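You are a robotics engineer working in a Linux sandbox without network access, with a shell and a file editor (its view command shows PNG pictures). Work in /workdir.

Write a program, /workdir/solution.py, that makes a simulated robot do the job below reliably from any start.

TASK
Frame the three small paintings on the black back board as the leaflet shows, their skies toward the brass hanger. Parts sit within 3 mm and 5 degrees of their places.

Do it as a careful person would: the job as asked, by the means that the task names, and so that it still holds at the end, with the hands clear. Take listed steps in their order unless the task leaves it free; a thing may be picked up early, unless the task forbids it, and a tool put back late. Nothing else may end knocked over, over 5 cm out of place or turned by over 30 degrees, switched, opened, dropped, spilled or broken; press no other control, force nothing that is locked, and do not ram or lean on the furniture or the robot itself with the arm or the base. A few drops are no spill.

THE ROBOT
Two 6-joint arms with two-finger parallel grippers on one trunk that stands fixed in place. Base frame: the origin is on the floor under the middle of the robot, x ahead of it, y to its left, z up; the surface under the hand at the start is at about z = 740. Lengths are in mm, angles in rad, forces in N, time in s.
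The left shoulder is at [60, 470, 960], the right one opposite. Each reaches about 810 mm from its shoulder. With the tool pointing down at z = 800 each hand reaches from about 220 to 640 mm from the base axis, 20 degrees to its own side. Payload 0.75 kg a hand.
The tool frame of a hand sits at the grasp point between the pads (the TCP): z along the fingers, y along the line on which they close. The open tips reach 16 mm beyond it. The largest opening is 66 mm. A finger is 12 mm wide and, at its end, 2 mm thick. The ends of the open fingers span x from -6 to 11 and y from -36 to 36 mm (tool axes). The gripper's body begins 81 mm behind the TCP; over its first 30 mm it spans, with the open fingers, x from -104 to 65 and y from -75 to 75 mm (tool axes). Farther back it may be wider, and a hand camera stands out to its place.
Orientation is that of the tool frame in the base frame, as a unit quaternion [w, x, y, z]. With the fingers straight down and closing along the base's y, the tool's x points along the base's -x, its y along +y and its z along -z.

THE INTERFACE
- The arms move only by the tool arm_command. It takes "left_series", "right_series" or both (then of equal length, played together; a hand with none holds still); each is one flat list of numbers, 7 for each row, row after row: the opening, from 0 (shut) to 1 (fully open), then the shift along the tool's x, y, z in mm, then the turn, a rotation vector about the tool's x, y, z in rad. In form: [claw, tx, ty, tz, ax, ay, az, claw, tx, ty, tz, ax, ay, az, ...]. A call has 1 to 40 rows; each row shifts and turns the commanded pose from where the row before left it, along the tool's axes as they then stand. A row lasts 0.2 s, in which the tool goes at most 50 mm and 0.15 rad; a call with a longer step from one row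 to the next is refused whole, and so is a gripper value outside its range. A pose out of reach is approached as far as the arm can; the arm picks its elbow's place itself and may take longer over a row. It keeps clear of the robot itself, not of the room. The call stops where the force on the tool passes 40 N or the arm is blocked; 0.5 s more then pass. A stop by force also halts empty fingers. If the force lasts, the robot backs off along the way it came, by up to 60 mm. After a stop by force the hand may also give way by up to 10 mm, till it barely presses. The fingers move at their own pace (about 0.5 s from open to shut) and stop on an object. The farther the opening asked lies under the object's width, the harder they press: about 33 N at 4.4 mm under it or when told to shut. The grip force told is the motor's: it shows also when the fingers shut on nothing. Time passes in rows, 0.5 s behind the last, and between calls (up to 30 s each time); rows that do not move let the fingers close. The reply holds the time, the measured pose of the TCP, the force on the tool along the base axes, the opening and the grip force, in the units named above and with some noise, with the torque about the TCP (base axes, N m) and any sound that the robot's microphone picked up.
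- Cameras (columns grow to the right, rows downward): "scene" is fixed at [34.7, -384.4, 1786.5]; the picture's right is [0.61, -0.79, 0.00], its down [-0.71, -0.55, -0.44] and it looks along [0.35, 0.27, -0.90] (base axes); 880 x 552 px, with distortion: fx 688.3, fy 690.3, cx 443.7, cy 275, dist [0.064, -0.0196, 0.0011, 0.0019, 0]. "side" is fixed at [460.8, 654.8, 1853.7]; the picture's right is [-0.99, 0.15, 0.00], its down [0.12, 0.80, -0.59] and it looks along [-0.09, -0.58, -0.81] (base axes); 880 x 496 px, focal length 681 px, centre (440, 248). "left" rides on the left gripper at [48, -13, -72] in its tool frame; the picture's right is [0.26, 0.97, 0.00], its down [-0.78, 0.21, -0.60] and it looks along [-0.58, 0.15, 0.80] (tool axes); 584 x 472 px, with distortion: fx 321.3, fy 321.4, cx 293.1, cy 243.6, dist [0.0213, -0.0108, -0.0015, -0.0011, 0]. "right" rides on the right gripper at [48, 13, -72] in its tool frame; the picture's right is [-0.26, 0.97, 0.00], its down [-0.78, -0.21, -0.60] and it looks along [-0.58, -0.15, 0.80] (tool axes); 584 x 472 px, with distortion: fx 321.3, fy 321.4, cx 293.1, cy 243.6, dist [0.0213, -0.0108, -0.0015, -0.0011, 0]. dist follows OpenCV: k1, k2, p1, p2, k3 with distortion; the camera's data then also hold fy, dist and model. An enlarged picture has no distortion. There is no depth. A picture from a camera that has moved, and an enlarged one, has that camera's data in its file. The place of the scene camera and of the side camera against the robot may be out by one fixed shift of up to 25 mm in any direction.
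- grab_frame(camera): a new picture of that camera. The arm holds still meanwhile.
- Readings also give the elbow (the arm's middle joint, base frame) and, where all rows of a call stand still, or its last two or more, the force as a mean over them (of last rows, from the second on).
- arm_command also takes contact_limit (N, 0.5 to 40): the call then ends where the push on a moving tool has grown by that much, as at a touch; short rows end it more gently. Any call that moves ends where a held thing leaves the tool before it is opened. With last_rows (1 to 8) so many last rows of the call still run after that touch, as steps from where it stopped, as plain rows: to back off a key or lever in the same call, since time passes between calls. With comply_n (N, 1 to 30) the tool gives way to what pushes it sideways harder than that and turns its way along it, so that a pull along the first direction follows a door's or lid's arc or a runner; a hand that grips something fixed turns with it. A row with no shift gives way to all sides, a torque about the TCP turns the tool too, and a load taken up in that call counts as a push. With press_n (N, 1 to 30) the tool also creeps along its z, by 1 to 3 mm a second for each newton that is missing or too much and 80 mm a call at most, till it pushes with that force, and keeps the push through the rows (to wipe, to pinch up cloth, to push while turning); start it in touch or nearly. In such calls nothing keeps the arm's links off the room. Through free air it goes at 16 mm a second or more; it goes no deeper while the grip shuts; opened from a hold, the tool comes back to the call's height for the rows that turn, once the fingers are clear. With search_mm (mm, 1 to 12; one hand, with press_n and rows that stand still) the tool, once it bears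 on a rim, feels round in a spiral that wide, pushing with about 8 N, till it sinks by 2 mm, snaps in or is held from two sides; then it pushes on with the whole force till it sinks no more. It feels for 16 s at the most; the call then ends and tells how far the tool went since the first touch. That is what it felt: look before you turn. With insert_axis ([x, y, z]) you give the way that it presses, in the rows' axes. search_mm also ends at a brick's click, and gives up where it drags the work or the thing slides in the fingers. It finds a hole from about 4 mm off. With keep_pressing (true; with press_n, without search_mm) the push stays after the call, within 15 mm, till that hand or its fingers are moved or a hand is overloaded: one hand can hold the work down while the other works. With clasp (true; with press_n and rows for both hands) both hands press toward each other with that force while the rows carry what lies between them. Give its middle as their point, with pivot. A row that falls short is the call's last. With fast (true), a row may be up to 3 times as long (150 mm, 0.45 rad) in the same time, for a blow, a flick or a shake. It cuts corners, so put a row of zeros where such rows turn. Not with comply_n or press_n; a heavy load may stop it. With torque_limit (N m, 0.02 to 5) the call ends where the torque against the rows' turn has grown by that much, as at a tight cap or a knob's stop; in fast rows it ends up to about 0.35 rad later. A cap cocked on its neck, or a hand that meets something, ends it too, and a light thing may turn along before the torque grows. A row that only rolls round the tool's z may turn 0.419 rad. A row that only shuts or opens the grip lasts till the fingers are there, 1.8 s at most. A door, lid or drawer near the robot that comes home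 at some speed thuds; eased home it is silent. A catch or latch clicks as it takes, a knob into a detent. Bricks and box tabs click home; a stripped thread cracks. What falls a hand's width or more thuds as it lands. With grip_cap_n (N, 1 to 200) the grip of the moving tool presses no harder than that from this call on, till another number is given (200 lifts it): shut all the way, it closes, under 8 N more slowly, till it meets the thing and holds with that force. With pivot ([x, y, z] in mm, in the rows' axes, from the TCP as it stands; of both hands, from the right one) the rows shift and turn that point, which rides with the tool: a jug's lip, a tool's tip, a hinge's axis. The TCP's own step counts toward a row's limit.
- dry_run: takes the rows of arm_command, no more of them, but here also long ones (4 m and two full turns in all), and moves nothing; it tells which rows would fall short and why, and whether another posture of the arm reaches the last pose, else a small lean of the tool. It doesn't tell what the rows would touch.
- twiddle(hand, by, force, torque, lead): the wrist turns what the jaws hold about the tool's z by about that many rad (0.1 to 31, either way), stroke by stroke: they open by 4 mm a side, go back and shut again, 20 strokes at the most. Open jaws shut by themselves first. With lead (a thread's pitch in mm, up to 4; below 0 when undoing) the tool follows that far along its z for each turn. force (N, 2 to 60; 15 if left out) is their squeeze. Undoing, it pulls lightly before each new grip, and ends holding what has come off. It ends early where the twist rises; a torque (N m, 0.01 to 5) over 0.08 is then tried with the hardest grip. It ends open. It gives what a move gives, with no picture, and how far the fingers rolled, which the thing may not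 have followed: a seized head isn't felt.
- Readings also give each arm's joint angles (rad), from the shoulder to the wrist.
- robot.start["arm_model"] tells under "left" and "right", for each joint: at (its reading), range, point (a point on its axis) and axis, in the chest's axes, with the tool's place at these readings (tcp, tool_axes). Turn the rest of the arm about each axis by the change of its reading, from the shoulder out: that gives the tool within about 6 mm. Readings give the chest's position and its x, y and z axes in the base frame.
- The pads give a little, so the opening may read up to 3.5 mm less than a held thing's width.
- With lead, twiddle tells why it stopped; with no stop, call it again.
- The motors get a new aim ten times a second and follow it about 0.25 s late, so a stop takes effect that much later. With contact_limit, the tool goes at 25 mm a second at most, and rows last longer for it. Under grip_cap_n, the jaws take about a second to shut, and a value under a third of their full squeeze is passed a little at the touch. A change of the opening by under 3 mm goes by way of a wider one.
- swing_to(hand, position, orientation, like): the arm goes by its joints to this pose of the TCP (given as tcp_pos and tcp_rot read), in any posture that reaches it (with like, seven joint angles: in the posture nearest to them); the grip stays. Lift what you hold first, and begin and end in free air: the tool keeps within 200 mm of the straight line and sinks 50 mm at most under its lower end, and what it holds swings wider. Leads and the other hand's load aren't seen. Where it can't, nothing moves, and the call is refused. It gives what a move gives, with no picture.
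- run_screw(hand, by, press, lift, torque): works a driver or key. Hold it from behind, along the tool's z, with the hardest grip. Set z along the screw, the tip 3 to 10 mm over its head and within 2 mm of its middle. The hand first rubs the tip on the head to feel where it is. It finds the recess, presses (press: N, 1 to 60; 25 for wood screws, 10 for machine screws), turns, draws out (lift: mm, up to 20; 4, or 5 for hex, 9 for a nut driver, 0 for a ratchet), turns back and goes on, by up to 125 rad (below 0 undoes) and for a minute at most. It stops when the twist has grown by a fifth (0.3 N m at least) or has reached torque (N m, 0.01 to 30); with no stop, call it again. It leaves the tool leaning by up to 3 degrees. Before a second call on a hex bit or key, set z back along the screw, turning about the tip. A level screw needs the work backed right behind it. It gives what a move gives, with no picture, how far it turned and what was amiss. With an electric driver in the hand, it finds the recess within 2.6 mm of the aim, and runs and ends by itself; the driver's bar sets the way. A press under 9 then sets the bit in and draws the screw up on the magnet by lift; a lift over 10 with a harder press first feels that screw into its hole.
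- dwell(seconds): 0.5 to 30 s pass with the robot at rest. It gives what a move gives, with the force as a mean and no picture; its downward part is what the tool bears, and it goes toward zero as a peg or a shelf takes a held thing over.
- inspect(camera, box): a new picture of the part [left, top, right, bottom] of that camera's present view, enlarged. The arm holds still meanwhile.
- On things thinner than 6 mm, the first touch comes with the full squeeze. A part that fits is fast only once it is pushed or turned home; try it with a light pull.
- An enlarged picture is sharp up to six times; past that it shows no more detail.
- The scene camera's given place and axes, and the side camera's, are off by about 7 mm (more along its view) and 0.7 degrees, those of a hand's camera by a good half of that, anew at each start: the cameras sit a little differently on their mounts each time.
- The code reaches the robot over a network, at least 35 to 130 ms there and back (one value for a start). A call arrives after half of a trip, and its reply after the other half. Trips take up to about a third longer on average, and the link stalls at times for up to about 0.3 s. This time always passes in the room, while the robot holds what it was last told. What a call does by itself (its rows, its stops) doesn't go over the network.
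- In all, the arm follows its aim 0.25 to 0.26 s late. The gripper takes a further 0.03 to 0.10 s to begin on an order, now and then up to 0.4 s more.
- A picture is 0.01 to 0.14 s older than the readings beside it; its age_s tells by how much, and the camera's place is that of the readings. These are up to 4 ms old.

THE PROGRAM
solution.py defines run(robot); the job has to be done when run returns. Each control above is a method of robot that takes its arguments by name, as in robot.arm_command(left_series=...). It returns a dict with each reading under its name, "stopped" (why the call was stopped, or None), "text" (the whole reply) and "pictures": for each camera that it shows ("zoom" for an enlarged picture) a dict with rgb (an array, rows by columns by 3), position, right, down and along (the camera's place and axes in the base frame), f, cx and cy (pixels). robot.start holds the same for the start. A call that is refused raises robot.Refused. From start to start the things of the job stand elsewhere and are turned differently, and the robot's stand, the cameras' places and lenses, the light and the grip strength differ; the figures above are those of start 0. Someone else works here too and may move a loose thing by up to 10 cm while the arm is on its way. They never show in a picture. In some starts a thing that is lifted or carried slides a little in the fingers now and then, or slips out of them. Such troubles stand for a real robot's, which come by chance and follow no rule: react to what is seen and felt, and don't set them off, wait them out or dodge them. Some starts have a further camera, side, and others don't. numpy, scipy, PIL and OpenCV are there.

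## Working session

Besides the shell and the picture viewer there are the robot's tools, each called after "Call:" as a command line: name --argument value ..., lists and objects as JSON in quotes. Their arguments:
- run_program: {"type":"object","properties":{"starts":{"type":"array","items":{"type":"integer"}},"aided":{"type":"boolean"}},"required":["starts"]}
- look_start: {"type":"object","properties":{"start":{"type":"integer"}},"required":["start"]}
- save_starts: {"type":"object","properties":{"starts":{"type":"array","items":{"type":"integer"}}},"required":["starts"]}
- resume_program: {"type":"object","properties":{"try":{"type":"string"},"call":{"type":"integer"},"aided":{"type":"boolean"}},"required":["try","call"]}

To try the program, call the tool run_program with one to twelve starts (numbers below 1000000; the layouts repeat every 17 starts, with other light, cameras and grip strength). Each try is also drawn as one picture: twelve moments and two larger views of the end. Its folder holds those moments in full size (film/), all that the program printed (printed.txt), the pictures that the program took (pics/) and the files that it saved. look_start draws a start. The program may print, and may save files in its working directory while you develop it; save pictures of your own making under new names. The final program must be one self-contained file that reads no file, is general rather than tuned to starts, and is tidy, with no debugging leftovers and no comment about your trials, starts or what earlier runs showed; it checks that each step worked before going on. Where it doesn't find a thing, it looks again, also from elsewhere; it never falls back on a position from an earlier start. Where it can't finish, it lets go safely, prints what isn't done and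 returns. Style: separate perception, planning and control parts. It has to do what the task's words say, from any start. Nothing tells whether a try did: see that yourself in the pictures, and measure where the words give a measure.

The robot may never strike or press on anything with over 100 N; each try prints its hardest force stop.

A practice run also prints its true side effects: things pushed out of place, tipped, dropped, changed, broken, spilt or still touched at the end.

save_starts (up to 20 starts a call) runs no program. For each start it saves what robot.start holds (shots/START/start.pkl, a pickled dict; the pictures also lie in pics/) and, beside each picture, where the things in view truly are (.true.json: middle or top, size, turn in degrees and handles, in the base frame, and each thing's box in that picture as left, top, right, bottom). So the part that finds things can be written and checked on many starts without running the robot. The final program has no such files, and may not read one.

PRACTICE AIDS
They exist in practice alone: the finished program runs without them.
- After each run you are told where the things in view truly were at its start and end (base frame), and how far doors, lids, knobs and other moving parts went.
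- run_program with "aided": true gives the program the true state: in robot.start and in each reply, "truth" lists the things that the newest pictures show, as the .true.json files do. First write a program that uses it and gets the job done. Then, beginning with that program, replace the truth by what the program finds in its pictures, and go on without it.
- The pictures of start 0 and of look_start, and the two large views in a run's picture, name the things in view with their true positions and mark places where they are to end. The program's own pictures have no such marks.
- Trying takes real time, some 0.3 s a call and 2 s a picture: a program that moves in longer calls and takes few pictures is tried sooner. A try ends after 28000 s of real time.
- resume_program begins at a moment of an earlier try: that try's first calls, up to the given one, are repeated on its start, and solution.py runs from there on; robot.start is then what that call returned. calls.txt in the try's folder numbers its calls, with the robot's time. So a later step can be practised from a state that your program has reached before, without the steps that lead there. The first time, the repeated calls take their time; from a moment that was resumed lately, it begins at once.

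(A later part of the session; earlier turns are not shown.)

```bash
cd /workdir; cat src/70_job.py
```

```text
# ======================================================================================================
# The job
# ======================================================================================================

PARKED = np.array([-1.05, -0.43, 1.99, 0.0, 1.58, 0.0])
CARRY_HEIGHT = 55.0
IN_HAND = spread((0.6, 1.0, 0.6), (1.0, 0.4, 1.0))
SEARCH_POINTS = ((380, 250), (560, 250), (380, 0), (560, 0), (380, -250), (560, -250), (380, -500), (560, -500))
FEELING_OFFSETS = ((0, 0), (2, 0), (-2, 0), (0, 1.5), (0, -1.5))
MOST_SETBACKS = 24
MOST_STEPS = 80


class Job:
    def __init__(self, robot):
        self.robot, self.world = robot, World()
        self.arms = {side: Arm(robot, self.world, side) for side in SIDES}
        self.eyes = Eyes(robot, self.world)
        self.planner, self.move, self.calibrated, self.setbacks = None, None, set(), 0
        self.survey_due, self.search_due, self.handled = True, True, False

    # ----- moving about -----

    def go(self, side, tool):
        """Travel above the things: first up if need be, then by a clear route."""
        arm = self.arms[side]
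        if arm.tool[2, 3] < TABLE + 100:
            arm.rise(TABLE + 115 - arm.tool[2, 3])
        arm.follow((self.planner.route if self.planner else path_between)(side, arm.tool, tool))

    def park(self, side):
        arm = self.arms[side]
        if np.abs(arm.joints - PARKED).max() > 0.1:
            if arm.tool[2, 3] < TABLE + 200:
                self.go(side, gaze(side, (min(arm.tool[0, 3], 450), arm.tool[1, 3]), 340))
            arm.set_opening(FULL_OPENING)
            arm.swing(PARKED)

    def make_room_for(self, side):
        self.park(SIDES[1 - SIDES.index(side)])

    # ----- looking -----

    def survey(self):
        """With the arms out of the way, check all things in the fixed cameras and look for those that are lost."""
        world, eyes = self.world, self.eyes
        for side in SIDES:
            self.park(side)
        picture = eyes.take("scene")
        eyes.review(picture)
        for name in eyes.fixed[1:]:
            if world.lost:
                eyes.seek(eyes.take(name))
        if self.planner is None:
            known = [(thing.kind, world.pose_of(thing)) for thing in world.things if thing.known]
            if not known:
                raise Trouble("nothing was found on the table")
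            self.planner = Planner(world, TableMap(picture, world.camera(picture), known))
        self.planner.blocked.clear()
        self.survey_due, self.search_due, self.handled = False, True, False

    def search(self):
        """Look for lost things with the hands' cameras, from over the table."""
        for point in SEARCH_POINTS:
            if self.world.lost:
                side = nearer_side(pose((*point, 0)))
                self.make_room_for(side)
                self.go(side, gaze(side, point, 330, -0.2))
                self.eyes.seek(self.eyes.take(side), area_around(point, 180))
        self.search_due = False

    def calibrate(self, side):
        """Learn an arm's joint errors from a few looks at the board and its surroundings."""
        world, eyes = self.world, self.eyes
        middle = world.pose_of(world.board)[:3, 3]
        self.make_room_for(side)
        for look, view in enumerate(((330, -0.2, 0), (270, -0.1, 0.5), (270, -0.3, -0.5))):
            self.arms[side].travel(gaze(side, middle, *view))
            picture = eyes.take(side)
            eyes.calibrate(picture)
            tracked = look > 0 and eyes.track(picture, world.board)
            if not tracked and not eyes.find(picture, world.board, area_around(middle, 140)):
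                raise Trouble("the board is not where it was seen")
            self.track_others(picture, world.board)
        self.calibrated.add(side)

    def track_others(self, picture, but):
        for thing in self.world.things:
            if thing.loose and thing is not but and self.eyes.in_view(picture, thing) > 0.8:
                self.eyes.track(picture, thing, [spread(0.7, 0.5)])

    def look_at(self, side, thing, needed=True):
        """Refine a thing's pose from the hand. Raises Trouble if it has moved by much, or is needed and not seen."""
        before, picture = self.world.pose_of(thing), self.eyes.take(side)
        if not self.eyes.track(picture, thing) and needed:
            thing.known = thing is self.world.board
            raise Trouble(f"the {thing.kind.name} is not where it was seen")
        step = difference(before, self.world.pose_of(thing))
        if np.linalg.norm(step[:3]) > 20 or np.linalg.norm(step[3:]) > deg(10):
            raise Trouble(f"the {thing.kind.name} has moved")
        return picture

    def check_grip(self, part, picture):
        if not self.eyes.track(picture, part, GRIP_WIDTHS):
            raise Trouble(f"the {part.kind.name} is not in the hand as it was")

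    def sits(self, move):
        """Look from above whether a part sits at its place."""
        world, arm = self.world, self.arms[move.side]
        arm.set_opening(FULL_OPENING)
        view = within_reach(move.side, raised(world.pose_of(world.board) @ move.place @ move.grasp, 90))
        if distance_between(arm.tool, view) < 30:
            arm.travel(view)
        else:
            self.go(move.side, view)
        move.thing.place = move.place
        return self.eyes.check_seat(self.look_at(move.side, world.board, needed=False), move.thing)

    # ----- handling -----

    def opening_for(self, move):
        """The opening around a thing: narrower on the board, where other parts stand close by."""
        on_board = self.world.pose_of(move.thing)[2, 3] > TABLE + 5
        return min(move.width + (10 if on_board and move.width < 30 else 16), FULL_OPENING)

    def reach_for(self, move):
        """Bring the open fingers down around a thing, looking at it on the way."""
        world, arm, thing = self.world, self.arms[move.side], move.thing
        arm.set_opening(FULL_OPENING)
        self.go(move.side, within_reach(move.side, raised(world.pose_of(thing) @ move.grasp, 120)))
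        self.track_others(self.look_at(move.side, thing), thing)
        arm.travel(raised(world.pose_of(thing) @ move.grasp, 40))
        self.look_at(move.side, thing)
        arm.set_opening(self.opening_for(move))
        grasp, self.handled = world.pose_of(thing) @ move.grasp, True
        arm.travel(raised(grasp, 24))
        arm.creep(raised(grasp, 1), tolerance=2.0)
        if arm.tool[2, 3] > grasp[2, 3] + 5:
            raise Trouble(f"the fingers did not get down around the {thing.kind.name}")

    def close_on(self, move):
        arm = self.arms[move.side]
        arm.grip(0)
        if not -4 < arm.opening - move.width < 2:
            raise Trouble(f"the fingers did not close on the {move.thing.kind.name}")

    def take(self, move):
        world, arm, part = self.world, self.arms[move.side], move.thing
        self.reach_for(move)
        self.close_on(move)
        held = inverse(arm.tool) @ world.pose_of(part)
        square = Rotation.from_rotvec(np.cross(held[:3, 1], (0, np.sign(held[1, 1]), 0))).as_matrix()
        world.hold(part, move.side, pose(held[:3, 3] * (1, 0, 1), square @ held[:3, :3]), IN_HAND)
        if not move.tip:
            self.check_grip(part, self.eyes.take(move.side))

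    def tool_for(self, part, at):
        return within_reach(part.holder, at @ inverse(self.world.in_hand(part)), REACH + 6)

    def carry(self, part, at):
        """Lift a held part and bring it, level, over a pose."""
        arm = self.arms[part.holder]
        arm.travel(self.tool_for(part, flattened(self.world.pose_of(part), TABLE + CARRY_HEIGHT)))
        goal = self.tool_for(part, flattened(at, TABLE + CARRY_HEIGHT))
        load = apply(self.world.in_hand(part), outline_of(part.kind))
        arm.follow(self.planner.route(part.holder, arm.tool, goal, load))

    def let_go(self, move):
        world, arm = self.world, self.arms[move.side]
        arm.relax()
        world.lay(move.thing, world.pose_of(move.thing), spread(1.5, 1.5))
        arm.grip(self.opening_for(move))
        arm.rise(30, pace=2.5)

    def lower(self, move, goal):
        """Lower a held part the last of its way to the table."""
        world, part = self.world, move.thing
        self.arms[move.side].creep(goal, world.in_hand(part), 5.0, 200)
        if world.pose_of(part)[2, 3] > goal[2, 3] + 8 and len(self.planner.blocked) < 3:
            self.planner.blocked.append((part.kind, move.spot))
            raise Trouble(f"something lies where the {part.kind.name} was to be laid")

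    def lay_down(self, move):
        world, arm, part = self.world, self.arms[move.side], move.thing
        self.carry(part, move.spot)
        self.eyes.track(self.eyes.take(move.side), part, GRIP_WIDTHS)
        for height in (35, 14):
            arm.travel(self.tool_for(part, raised(move.spot, height)))
        self.lower(move, raised(move.spot, -1))
        self.let_go(move)
        world.lay(part, flattened(world.pose_of(part), TABLE), LIES_FLAT)

    def tip_over(self, move):
        """Tip a held moulding over its edge till it falls on by itself, and draw the fingers out."""
        world, arm, part = self.world, self.arms[move.side], move.thing
        self.carry(part, move.spot)
        arm.follow([self.tool_for(part, raised(move.spot @ tipped(part.kind, share), CARRY_HEIGHT - 35 * share))
                    for share in eased(18)])
        self.lower(move, move.spot @ tipped(part.kind, 1))
        world.lay(part, move.spot, MOVED_FLAT)
        part.known, self.survey_due = False, True
        arm.grip(move.width + 6)
        arm.follow([arm.tool @ pose((0, 0, -50 * share)) for share in eased(14)])

    def insert(self, move):
        """Lower a held part over its block or pins, feeling about if it lands on them.

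        A short moulding comes down a little outside its place, till its ends are between the long ones' mitres.
        """
        world, arm, part = self.world, self.arms[move.side], move.thing
        is_painting = part.kind in PAINTINGS
        rim, reach = (BLOCK_TOP if is_painting else PIN_TOP) - SLAB, 85 if part.kind is LONG else 45

        def place_at(x, y, height):
            return world.pose_of(world.board) @ move.place @ pose((x, y, height))

        def look(needed=False):
            self.check_grip(part, self.look_at(move.side, world.board, needed))

        def height():
            return apply(inverse(place_at(0, 0, 0)) @ world.pose_of(part), corners_of(part.kind))[:, 2].max()

        view, outside = place_at(0, 0 if is_painting else 36, 70), -4 if part.kind is SHORT else 0
        self.carry(part, view)
        for _ in range(3):
            arm.travel(self.tool_for(part, view))
            look(needed=True)
            arm.travel(self.tool_for(part, place_at(0, outside, 35)))
            arm.travel(self.tool_for(part, place_at(0, outside, rim + 16)))
            look()
            arm.creep(place_at(0, outside, rim + 6), world.in_hand(part), 1.2, reach)
            look()
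            if height() > rim + 14:
                raise Trouble(f"something is in the way of the {part.kind.name}")
            for x, y in FEELING_OFFSETS:
                arm.creep(place_at(x, y, 0), world.in_hand(part), 0.9, reach, 10 if x or y else 24, LIGHT_LAG)
                if height() < rim - 2:
                    break
            arm.push(4)
            look()
            if height() < rim - 2 and world.misfit(part, move.place) < 10:
                return
            arm.rise(30)
            world.loosen(part, SLID_IN_HAND / 4)
        raise Trouble(f"the {part.kind.name} does not go into its place")

    def fit_in(self, move):
        if self.world.misfit(move.thing, move.place) < 12 and self.sits(move):
            return
        self.take(move)
        self.insert(move)
        self.let_go(move)
        if not self.sits(move):
            raise Trouble(f"the {move.thing.kind.name} does not sit at its place")

    def slide(self, move, grasp):
        """Move the hand as if it slid a thing over the table to its spot."""
        start = self.world.pose_of(move.thing)
        count = int((distance_between(start, move.spot) + 150 * abs(turn_between(start, move.spot))) / 10) + 2
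        self.arms[move.side].follow([blend(start, move.spot, share) @ grasp for share in eased(count)], free=False)
        self.arms[move.side].relax()

    def drag_board(self, move):
        world, arm, board = self.world, self.arms[move.side], self.world.board
        self.reach_for(move)
        arm.push(1.5)
        self.close_on(move)
        grasp = inverse(world.pose_of(board)) @ arm.tool
        self.slide(move, grasp)
        world.lay(board, flattened(arm.tool @ inverse(grasp), TABLE), LIES_FLAT + spread((2.5, 2.5, 0), (0, 0, 2.5)))
        arm.grip(self.opening_for(move))
        arm.rise(100)
        self.look_at(move.side, board)

    def pull(self, move):
        """Draw a part nearer with the shut fingers pressed on its top."""
        world, arm, part = self.world, self.arms[move.side], move.thing
        arm.set_opening(FULL_OPENING)
        self.go(move.side, gaze(move.side, world.pose_of(part)[:3, 3], 240, -0.35))
        self.look_at(move.side, part)
        arm.set_opening(0)
        touch = world.pose_of(part) @ move.grasp
        self.go(move.side, within_reach(move.side, raised(touch, 45), REACH))
        arm.travel(raised(touch, 8))
        arm.creep(raised(touch, -6), tolerance=4.0, reach=0, lag=LIGHT_LAG)
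        self.slide(move, raised(move.grasp, -8))
        arm.rise(60)
        part.known, self.survey_due = False, True

    # ----- the course of the job -----

    def do(self, move):
        self.make_room_for(move.side)
        if move.thing is self.world.board:
            self.drag_board(move)
        elif move.width == 0:
            self.pull(move)
        elif move.tip:
            self.take(move)
            self.tip_over(move)
        elif move.place is None:
            self.take(move)
            self.lay_down(move)
        else:
            self.fit_in(move)

    def free_hands(self):
        """After a setback: lay down what is still held, and take the fingers off what they touch."""
        world, move = self.world, self.move
        arm, thing = self.arms[move.side], move.thing
        if thing.holder and arm.opening > move.width - 8:
            move = self.planner.lay_aside(thing, world.pose_of(world.board), DEAD_END)
            self.lay_down(move or Move(0, thing, thing.holder, None, self.move.width,
                                       spot=flattened(world.pose_of(thing), TABLE)))
        elif thing.holder:
            world.lay(thing, flattened(world.pose_of(thing), TABLE), LIES_FLAT)
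            thing.known = False
        elif move.width and arm.opening > move.width - 8:
            arm.grip(max(self.opening_for(move), min(arm.opening + 6, FULL_OPENING)))
        self.move = None

    def step(self):
        """Do the next thing that is due. Returns False once nothing more can be done."""
        world = self.world
        if self.move:
            self.free_hands()
        elif self.survey_due or self.handled and not self.planner.open_places():
            self.survey()
        elif world.board.known and len(self.calibrated) < len(SIDES):
            self.calibrate(next(side for side in SIDES if side not in self.calibrated))
        elif world.lost and self.search_due:
            self.search()
        else:
            self.move = self.planner.next_move() if world.board.known and self.planner.open_places() else None
            if not self.move:
                self.survey_due = self.handled
                return self.survey_due
            self.do(self.move)
            self.move = None
        return True

    def attempt(self, action):
        """Run an action. After a setback the things are looked at again, and the grasp that failed is distrusted."""
        try:
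            return action()
        except (Trouble, ValueError, self.robot.Refused) as trouble:
            print(f"Setback: {trouble}.")
            self.setbacks, self.survey_due = self.setbacks + 1, True
            if self.move:
                self.planner.failures.append(self.move)
            return True

    def run(self):
        for _ in range(MOST_STEPS):
            if self.setbacks >= MOST_SETBACKS or not self.attempt(self.step):
                break
        for _ in range(4):
            if self.move:
                self.attempt(self.free_hands)
        for side in SIDES:
            self.attempt(lambda: self.park(side))
        missing = [part.kind.name + ("" if part.known else " (not found)") for part in self.world.parts
                   if part.place is None]
        print("Not done, these parts are not in place: " + ", ".join(missing) if missing else "The triptych is framed.")


def run(robot):
    Job(robot).run()
```

```bash
cd /workdir; cat src/00_head.py src/10_shapes.py src/15_things.py src/20_kin.py src/60_control.py
```

```text
"""Frame the triptych: three paintings onto the back board, then the long and the short mouldings.

Sections: geometry and shapes, kinematics, perception, planning, control, the job.
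Lengths are in mm and angles in rad. Poses are 4 x 4 matrices in the base frame unless named otherwise.
"""
import itertools

import cv2
import numpy as np
from scipy.fft import irfft2, next_fast_len, rfft2
from scipy.ndimage import gaussian_filter1d, maximum_filter1d
from scipy.optimize import linprog
from scipy.spatial.transform import Rotation

deg = np.radians


# ======================================================================================================
# Geometry
# ======================================================================================================

def rot(axis, angle):
    """The rotation about an axis, for one angle or an array of them."""
    c, s = np.cos(angle), np.sin(angle)
    i, j = {"x": (1, 2), "y": (2, 0), "z": (0, 1)}[axis]
    matrix = np.tile(np.eye(3), (*np.shape(angle), 1, 1))
    matrix[..., i, i], matrix[..., i, j], matrix[..., j, i], matrix[..., j, j] = c, -s, s, c
    return matrix


def pose(position=(0, 0, 0), rotation=np.eye(3)):
    matrix = np.tile(np.eye(4), (*np.shape(position)[:-1], 1, 1))
    matrix[..., :3, 3], matrix[..., :3, :3] = position, rotation
    return matrix


def flat_pose(x, y, z, yaw):
    return pose(np.stack(np.broadcast_arrays(x, y, z), -1), rot("z", yaw))


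def inverse(matrix):
    back = np.swapaxes(matrix[..., :3, :3], -1, -2)
    return pose(-(back @ matrix[..., :3, 3:])[..., 0], back)


def apply(matrix, points):
    """Points carried by a pose. With many poses, the points form a list and each pose carries all of them."""
    shift = matrix[:3, 3] if matrix.ndim == 2 else matrix[..., None, :3, 3]
    return np.asarray(points, float) @ np.swapaxes(matrix[..., :3, :3], -1, -2) + shift


def yaw_of(matrix):
    return np.arctan2(matrix[..., 1, 0] - matrix[..., 0, 1], matrix[..., 0, 0] + matrix[..., 1, 1])


def wrap(angle):
    return (angle + np.pi) % (2 * np.pi) - np.pi


def nudged(matrix, step):
    """The pose moved by step = (shift, rotation vector), both along its own axes."""
    return matrix @ pose(step[:3], Rotation.from_rotvec(step[3:]).as_matrix())


def difference(start, end):
    """The step that nudges start into end."""
    relative = inverse(start) @ end
    return np.r_[relative[:3, 3], Rotation.from_matrix(relative[:3, :3]).as_rotvec()]


def adjoint(matrix):
    """Turns a step along a pose's own axes into the same motion along the axes in which the pose is given."""
    turn = matrix[:3, :3]
    return np.block([[turn, np.cross(matrix[:3, 3], turn.T).T], [np.zeros((3, 3)), turn]])


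def spread(shift, turn):
    """A covariance of steps from their standard deviations in mm and degrees."""
    return np.diag(np.r_[np.ones(3) * shift, deg(np.ones(3) * turn)] ** 2)


def flattened(matrix, z):
    return flat_pose(matrix[0, 3], matrix[1, 3], z, yaw_of(matrix))


def raised(matrix, height):
    return pose((0, 0, height)) @ matrix


def rectangle(x0, x1, y0, y1):
    return np.array([(x0, y0), (x1, y0), (x1, y1), (x0, y1)], float)


def box_distance(points, half):
    """How far points lie outside a rectangle around the origin of their frame."""
    return np.linalg.norm(np.maximum(np.abs(points[..., :2]) - half, 0), axis=-1)


def ring(outline, z):
    return np.c_[outline, np.full(len(outline), float(z))]


class Solid:
    """A convex solid through stacked rings of corners, with the colours that its faces roughly show.

    The rings listed as faint lie in shade or between like colours, so their edges are not looked for.
    """

    def __init__(self, rings, top, side=None, paint=None, faint=()):
        rings = np.array(rings, float)
        levels, count = rings.shape[:2]
        faces = [rings[0], rings[-1]]
        faces += [rings[[k, k, k + 1, k + 1], [i, (i + 1) % count, (i + 1) % count, i]]
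                  for k in range(levels - 1) for i in range(count)]
        centres = np.array([face.mean(0) for face in faces])
        normals = np.array([np.cross(face, np.roll(face, -1, 0)).sum(0) for face in faces])
        normals /= np.linalg.norm(normals, axis=1, keepdims=True)
        self.corners = rings.reshape(-1, 3)
        normals *= np.sign(((centres - self.corners.mean(0)) * normals).sum(1))[:, None]
        self.normals, self.offsets = normals, (normals * centres).sum(1)
        lit = np.clip(normals[:, 2:], 0, 1)
        self.colours = lit * np.array(top) + (1 - lit) * np.array(0.5 * np.array(top) if side is None else side)
        self.paint = paint
        edges, self.edge_faces = [], []
        for k, i in itertools.product(range(levels), range(count)):
            if k not in faint:
                edges.append(rings[k, [i, (i + 1) % count]])
                below, above = 2 + (k - 1) * count + i, 2 + k * count + i
                self.edge_faces.append((below if k else 0, above if k < levels - 1 else 1))
            if k < levels - 1:
                edges.append(rings[[k, k + 1], i])
                self.edge_faces.append((2 + k * count + (i - 1) % count, 2 + k * count + i))
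        self.edges, self.edge_faces = np.array(edges), np.array(self.edge_faces)

    def cast(self, origin, rays):
        """Distance along each ray to the solid (inf for a miss) and the face that it enters."""
        slope = rays @ self.normals.T
        slope[np.abs(slope) < 1e-9] = 1e-9
        distance = (self.offsets - self.normals @ origin) / slope
        entering = np.where(slope < 0, distance, -np.inf)
        face = entering.argmax(1)
        near = entering[np.arange(len(rays)), face]
        hit = (near > 0) & (near < np.where(slope > 0, distance, np.inf).min(1))
        return np.where(hit, near, np.inf), face

    def colour_at(self, faces, points):
        colours = self.colours[faces]
        if self.paint is not None:
            colours = np.where((faces == 1)[:, None], self.paint(points), colours)
        return colours


# ======================================================================================================
# Shapes of the things and of the fingers
# ======================================================================================================

TABLE = 740.0
TABLE_COLOUR = (150, 152, 152)
SLAB = 11.0
BLOCK_TOP = 18.3
PIN_TOP = 21.0
FINGER_TIP = 15.6


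class Kind:
    """A kind of thing, lying one way up. Its frame sits under its middle, with x along its length."""

    def __init__(self, name, solids, half, height):
        self.name, self.solids, self.half, self.height = name, solids, np.array(half, float), height
        self.bounds = np.abs(np.concatenate([solid.corners for solid in solids])[:, :2]).max(0)
        self.upright, self.rolled = self, []


def painting(name, side, borders, colours):
    """A painting with its sky toward +x; the colours are those of its bands between the borders."""
    foot, canvas = rectangle(-48, 48, -27, 27), rectangle(-47.85, 47.85, -26.85, 26.85)

    def paint(points):
        return np.array(colours, float)[np.searchsorted(borders, points[:, 0])]

    return Kind(name, [Solid([ring(foot, 0), ring(canvas, 18)], colours[0], side, paint)], (48, 27), 18.0)


def moulding(name, half):
    """A mitred moulding with its gold lip toward +y.

    After a fall it may lie on its outer side, its inner side or its face. Each of these rolled kinds comes
    a quarter turn nearer to upright when it is tipped toward its +y.
    """
    def mitred(y0, y1):
        return np.array([(y0 + 11 - half, y0), (half - 11 - y0, y0), (half - 11 - y1, y1), (y1 + 11 - half, y1)])

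    def lying(frame, half_width, height):
        pieces = ((mitred(-10.96, 10.96), (0, 19), (115, 85, 75), (50, 35, 28)),
                  (mitred(6.12, 10.38), (19, 20.6), (240, 205, 105), (150, 110, 35)))
        return Kind(name, [Solid([apply(frame, ring(outline, z)) for z in levels], top, side)
                           for outline, levels, top, side in pieces], (half, half_width), height)

    kind = lying(np.eye(4), 11, 20.6)
    kind.rolled = [lying(pose((0, 9.5, 11), rot("x", deg(90))), 9.5, 22),
                   lying(pose((0, 9.5, 11), rot("x", deg(90)) @ rot("z", np.pi)), 9.5, 22),
                   lying(pose((0, -0.9, 20), rot("x", deg(5.3)) @ rot("y", np.pi)), 11, 21)]
    for rolled in kind.rolled:
        rolled.upright = kind
    return kind


def back_board():
    """The board with its hanger toward +y, three blocks and eight pins."""
    slab, hanger = rectangle(-132.9, 132.9, -83.9, 83.9), rectangle(-14, 14, 83.9, 110)
    solids = [Solid([ring(slab, 1.5), ring(slab, SLAB)], (70, 68, 68), (30, 30, 30), faint=(0,)),
              Solid([ring(hanger, 2.8), ring(hanger, 5.9)], (190, 145, 50))]
    for x in (-70, 0, 70):
        foot, top = rectangle(x - 19.65, x + 19.65, -40.7, 40.7), rectangle(x - 17.85, x + 17.85, -38.9, 38.9)
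        solids.append(Solid([ring(foot, SLAB), ring(foot, 15.6), ring(top, BLOCK_TOP)],
                            (235, 190, 135), (150, 110, 70), faint=(0,)))
    angles = np.arange(10) * np.pi / 5
    circle = np.c_[np.cos(angles), np.sin(angles)]
    for place, signs in itertools.product(((85, 73), (122, 42)), itertools.product((-1, 1), repeat=2)):
        centre = np.multiply(place, signs)
        solids.append(Solid([ring(centre + radius * circle, z) for radius, z in ((3, SLAB), (3, 19), (2, PIN_TOP))],
                            (215, 170, 120), (190, 145, 100), faint=(0,)))
    return Kind("back board", solids, (133, 84), PIN_TOP)


def fingers(opening):
    """The two finger wedges in the tool's frame, then two rough solids for what the fingers' roots hide."""
    dark, solids = (35, 35, 33), []
    tip, root = rectangle(-2.35, 7.6, 0, 1.78), rectangle(-20.25, 17.78, 4.91, 24.03)
    for sign in (1, -1):
        solids.append(Solid([ring((outline + (0, opening / 2)) * (1, sign), z)
                             for outline, z in ((tip, FINGER_TIP), (root, -35))], dark, dark))
    x, z = np.array([(18, -33), (24.5, -38), (27.5, -46), (26, -55), (22, -75), (-26, -75), (-27, -50), (-19.5, -33)]).T
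    for sign in (1, -1):
        solids.append(Solid([np.c_[x, np.full(len(x), sign * (opening / 2 + y)), z] for y in (5, 26)],
                            dark, dark, faint=(0, 1)))
    return solids


BOARD = back_board()
FOREST = painting("forest painting", (27, 56, 32), (12, 18, 34),
                  ((80, 148, 88), (90, 120, 135), (170, 202, 205), (150, 195, 230)))
LAKE = painting("lake painting", (23, 43, 79), (1, 18), ((100, 158, 228), (115, 132, 195), (190, 220, 250)))
FIELD = painting("field painting", (106, 86, 23), (7, 14), ((250, 220, 73), (120, 130, 160), (243, 230, 180)))
LONG = moulding("long moulding", 131.8)
SHORT = moulding("short moulding", 82.9)
PAINTINGS = (FOREST, LAKE, FIELD)

# The leaflet's steps: each lists its parts with their places in the board's frame.
STEPS = (
    [(kind, flat_pose(x, 0, SLAB, deg(90))) for kind, x in zip(PAINTINGS, (-70, 0, 70))],
    [(LONG, flat_pose(0, -73, SLAB, 0)), (LONG, flat_pose(0, 73, SLAB, deg(180)))],
    [(SHORT, flat_pose(-122, 0, SLAB, deg(-90))), (SHORT, flat_pose(122, 0, SLAB, deg(90)))],
)

CAMERA_MOUNT = {
    "left": pose((48.2, -12.7, -73.2), Rotation.from_rotvec([-0.5441, -0.4186, 1.2652]).as_matrix()),
    "right": pose((48.4, 12.9, -72.9), Rotation.from_rotvec([-0.4477, -0.5830, 1.7601]).as_matrix()),
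}


# ======================================================================================================
# Kinematics
# ======================================================================================================

SIDES = ("left", "right")
MIRROR = {"left": -1, "right": 1}
SHOULDER = {"left": np.array([60.0, 470.0, 960.0]), "right": np.array([60.0, -470.0, 960.0])}
UPPER_ARM = np.array([59.55, 0.0, 300.0])
FOREARM = 300.0
HAND = 199.75


def chain(side, joints):
    """The points and axes of the six joints, and the tool's pose."""
    sign = MIRROR[side]
    point, turn, points, axes = SHOULDER[side], np.eye(3), [], []
    links = ((0, 0, 0), UPPER_ARM, (0, 0, FOREARM), (0, 0, 0), (0, 0, 0), (0, 0, HAND))
    for angle, axis, link in zip(joints, "zyyzyz", links):
        points.append(point)
        axes.append(sign * turn[:, 2] if axis == "z" else turn[:, 1])
        turn = turn @ rot(axis, sign * angle if axis == "z" else angle)
        point = point + turn @ link
    return np.array(points), np.array(axes), pose(point, turn)


def forward(side, joints):
    return chain(side, joints)[2]


def wrist_of(side, tool):
    return tool[..., :3, 3] - HAND * tool[..., :3, 2] - SHOULDER[side]


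def joints_for(side, tool):
    """Joint angles for one pose or many, with the elbow up; stretched where a pose is out of reach."""
    sign, (x, y, z) = MIRROR[side], np.moveaxis(wrist_of(side, tool), -1, 0)
    upper, kink = np.linalg.norm(UPPER_ARM), np.arctan2(UPPER_ARM[0], UPPER_ARM[2])
    waist = np.arctan2(y, x)
    bend = np.arccos(np.clip((x * x + y * y + z * z - upper ** 2 - FOREARM ** 2) / (2 * upper * FOREARM), -1, 1))
    lift = np.arctan2(np.hypot(x, y), z) - np.arctan2(FOREARM * np.sin(bend), upper + FOREARM * np.cos(bend))
    rest = rot("y", -lift - bend) @ rot("z", -waist) @ tool[..., :3, :3]
    return np.stack([sign * waist, lift - kink, bend + kink, sign * np.arctan2(rest[..., 1, 2], rest[..., 0, 2]),
                     np.arccos(np.clip(rest[..., 2, 2], -1, 1)),
                     sign * np.arctan2(rest[..., 2, 1], -rest[..., 2, 0])], -1)


def tool_jacobian(side, joints):
    """The tool's step, along its own axes, per radian of each joint."""
    points, axes, tool = chain(side, joints)
    return np.r_[(np.cross(axes, tool[:3, 3] - points) @ tool[:3, :3]).T, (axes @ tool[:3, :3]).T]


def sharpened(side, joints, tool):
    """Joint angles made more exact by the finer figures for the tool's pose."""
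    weight = np.repeat((1 / 0.1, 1 / 0.001), 3)
    system = np.r_[weight[:, None] * tool_jacobian(side, joints), np.eye(6) / 0.002]
    miss = np.r_[weight * difference(forward(side, joints), tool), np.zeros(6)]
    return joints + np.linalg.lstsq(system, miss, rcond=None)[0]


def joints_in(reading, side):
    tool = pose(reading[side + "_tcp_pos"], Rotation.from_quat(np.roll(reading[side + "_tcp_rot"], -1)).as_matrix())
    return sharpened(side, np.delete(np.array(reading[side + "_joint angles"], float), 2), tool)


# ======================================================================================================
# Control
# ======================================================================================================

FULL_OPENING = 66.0
SAG = np.array([0.0, 0.011, -0.006, 0.0, 0.004, 0.0])
PLAY = np.array([0.004, 0.015, 0.007, 0.005, 0.005, 0.005])
STIFFNESS = np.array([185e3, 185e3, 185e3, 30e3, 30e3, 10e3])
LEVER = np.array([500.0, 500, 300, 200, 200, 100])
ROW_STEP = np.repeat((27.0, 0.08, 0.13), (3, 3, 6))
DAMPING = 0.15
LIGHT_LAG, FIRM_LAG = 8.0, 14.0


class Trouble(Exception):
    """A step did not go as planned; the things have to be looked at again."""


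class Arm:
    """Moves one arm to true poses. Each joint trails its aim by a play that friction causes; the aim leads by it.

    The lag is how far a slow descent has fallen behind its aim: the arm is soft, so a touch shows as lag.
    What friction adds to the lag is forgiven once the tool sinks freely.
    """

    def __init__(self, robot, world, side):
        self.robot, self.world, self.side = robot, world, side
        self.claw, self.lag = 1.0, 0.0
        self.take_in(robot.start)
        self.aim = self.joints - SAG

    @property
    def tool(self):
        return self.world.tool(self.side)

    @property
    def joints(self):
        return self.world.read_joints[self.side]

    @property
    def opening(self):
        return self.world.opening[self.side]

    def take_in(self, reading):
        self.world.note_reading(self.side, joints_in(reading, self.side), reading[self.side + "_gripper_width"])

    def send(self, aims):
        """Command a series of joint aims. A stop raises Trouble."""
        path = [self.aim]
        for aim in aims:
            step = np.r_[difference(forward(self.side, path[-1]), forward(self.side, aim)), aim - path[-1]]
            path += list(np.linspace(path[-1], aim, int(np.abs(step / ROW_STEP).max()) + 2)[1:])
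        for first in range(0, len(path) - 1, 40):
            piece = path[first:first + 41]
            tools = [forward(self.side, joints) for joints in piece]
            rows = np.ravel([[self.claw, *difference(a, b)] for a, b in zip(tools, tools[1:])])
            reply = self.robot.arm_command(**{self.side + "_series": rows.tolist()})
            self.take_in(reply)
            self.aim = self.joints if reply["stopped"] else piece[-1]
            if reply["stopped"]:
                raise Trouble(f"the {self.side} arm was stopped: {reply['stopped']}")

    def follow(self, tools, free=True):
        """Go through true tool poses. A long move in free air also shows where the aim stands."""
        start = last = self.joints
        lead, aims = np.clip(self.aim + SAG - start, -PLAY, PLAY), []
        for goal in self.world.joints_to_read(self.side, np.asarray(tools)):
            moving = np.abs(goal - last) * LEVER > 0.3
            lead, last = np.where(moving, np.copysign(PLAY, goal - last), lead), np.where(moving, goal, last)
            aims.append(last - SAG + lead)
        self.lag = 0.0
        self.send(aims)
        if free:
            miss, slack = self.joints - last, np.where(np.abs(last - start) > 0.05, 0.0, PLAY)
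            self.aim = self.aim + 0.7 * (miss - np.clip(miss, -slack, slack))

    def travel(self, tool):
        self.follow(path_between(self.side, self.tool, tool))

    def rise(self, height, pace=22.0):
        goal = within_reach(self.side, raised(self.tool, height), REACH + 6)
        self.follow(path_between(self.side, self.tool, goal, pace))

    def nudge(self, shift, turn):
        """Move the aim by a small shift and turn along the base's axes; a stretched arm rather tilts its hand."""
        back, weights = self.tool[:3, :3].T, np.repeat((3.0, 100.0), 3)
        slope = tool_jacobian(self.side, self.joints + self.world.value["joints", self.side])
        step = np.linalg.lstsq(np.r_[weights[:, None] * slope, np.diag(DAMPING * LEVER)],
                               np.r_[weights * np.r_[back @ shift, back @ turn], np.zeros(6)], rcond=None)[0]
        self.send([self.aim + step / 2, self.aim + step])

    def creep(self, goal, held=np.eye(4), tolerance=1.0, reach=40.0, steps=30, lag=FIRM_LAG):
        """Bring a frame that rides with the tool down to a goal in small steps, mending its sideways miss on the way.

        Turns are weighed by how far they move a point at the reach. The descent ends early at the given lag.
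        """
        for _ in range(steps):
            at = self.tool @ held
            shift, turn = goal[:3, 3] - at[:3, 3], goal[:3, :3] @ difference(at, goal)[3:]
            turn *= reach * np.abs(turn) > tolerance * np.array([2.0, 2.0, 1.0])
            sideways = np.hypot(*shift[:2])
            aligned = sideways < tolerance and not turn[2]
            if shift[2] > -1 or aligned and self.lag > lag - 0.5:
                break
            drop = np.clip(min(0.5 - shift[2], lag - self.lag), 0, 2.5 if aligned else 1.0)
            self.nudge(np.r_[shift[:2] * min(0.7, 1.5 / sideways), -drop], np.clip(0.8 * turn, -0.02, 0.02))
            sunk = at[2, 3] - (self.tool @ held)[2, 3]
            self.lag = max(self.lag + drop - sunk - max(sunk - 0.5, 0), 0)

    def push(self, force):
        """Lead the joints so far that the tool bears down with about this force."""
        down = self.tool[:3, :3].T @ (0, 0, -force)
        extra = tool_jacobian(self.side, self.joints)[:3].T @ down / STIFFNESS
        lead = np.clip(self.aim + SAG - self.joints, -PLAY, PLAY)
        self.send([self.joints - SAG + np.where(np.abs(extra) > 0.3 * PLAY, np.copysign(PLAY, extra), lead) + extra])

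    def relax(self):
        """Take back any push: aim where the arm is."""
        self.send([self.joints - SAG])

    def set_opening(self, opening):
        """Choose the opening that the next move brings with it."""
        self.claw = float(np.clip(opening / FULL_OPENING, 0, 1))

    def grip(self, opening):
        self.set_opening(opening)
        self.send([self.aim] * 2)

    def swing(self, joints):
        """Go by the joints to a posture in free air."""
        count = int(np.ceil(np.abs(joints - self.joints).max() / 0.06)) + 1
        self.send(self.aim + eased(count)[:, None] * (joints - SAG - self.aim))
```

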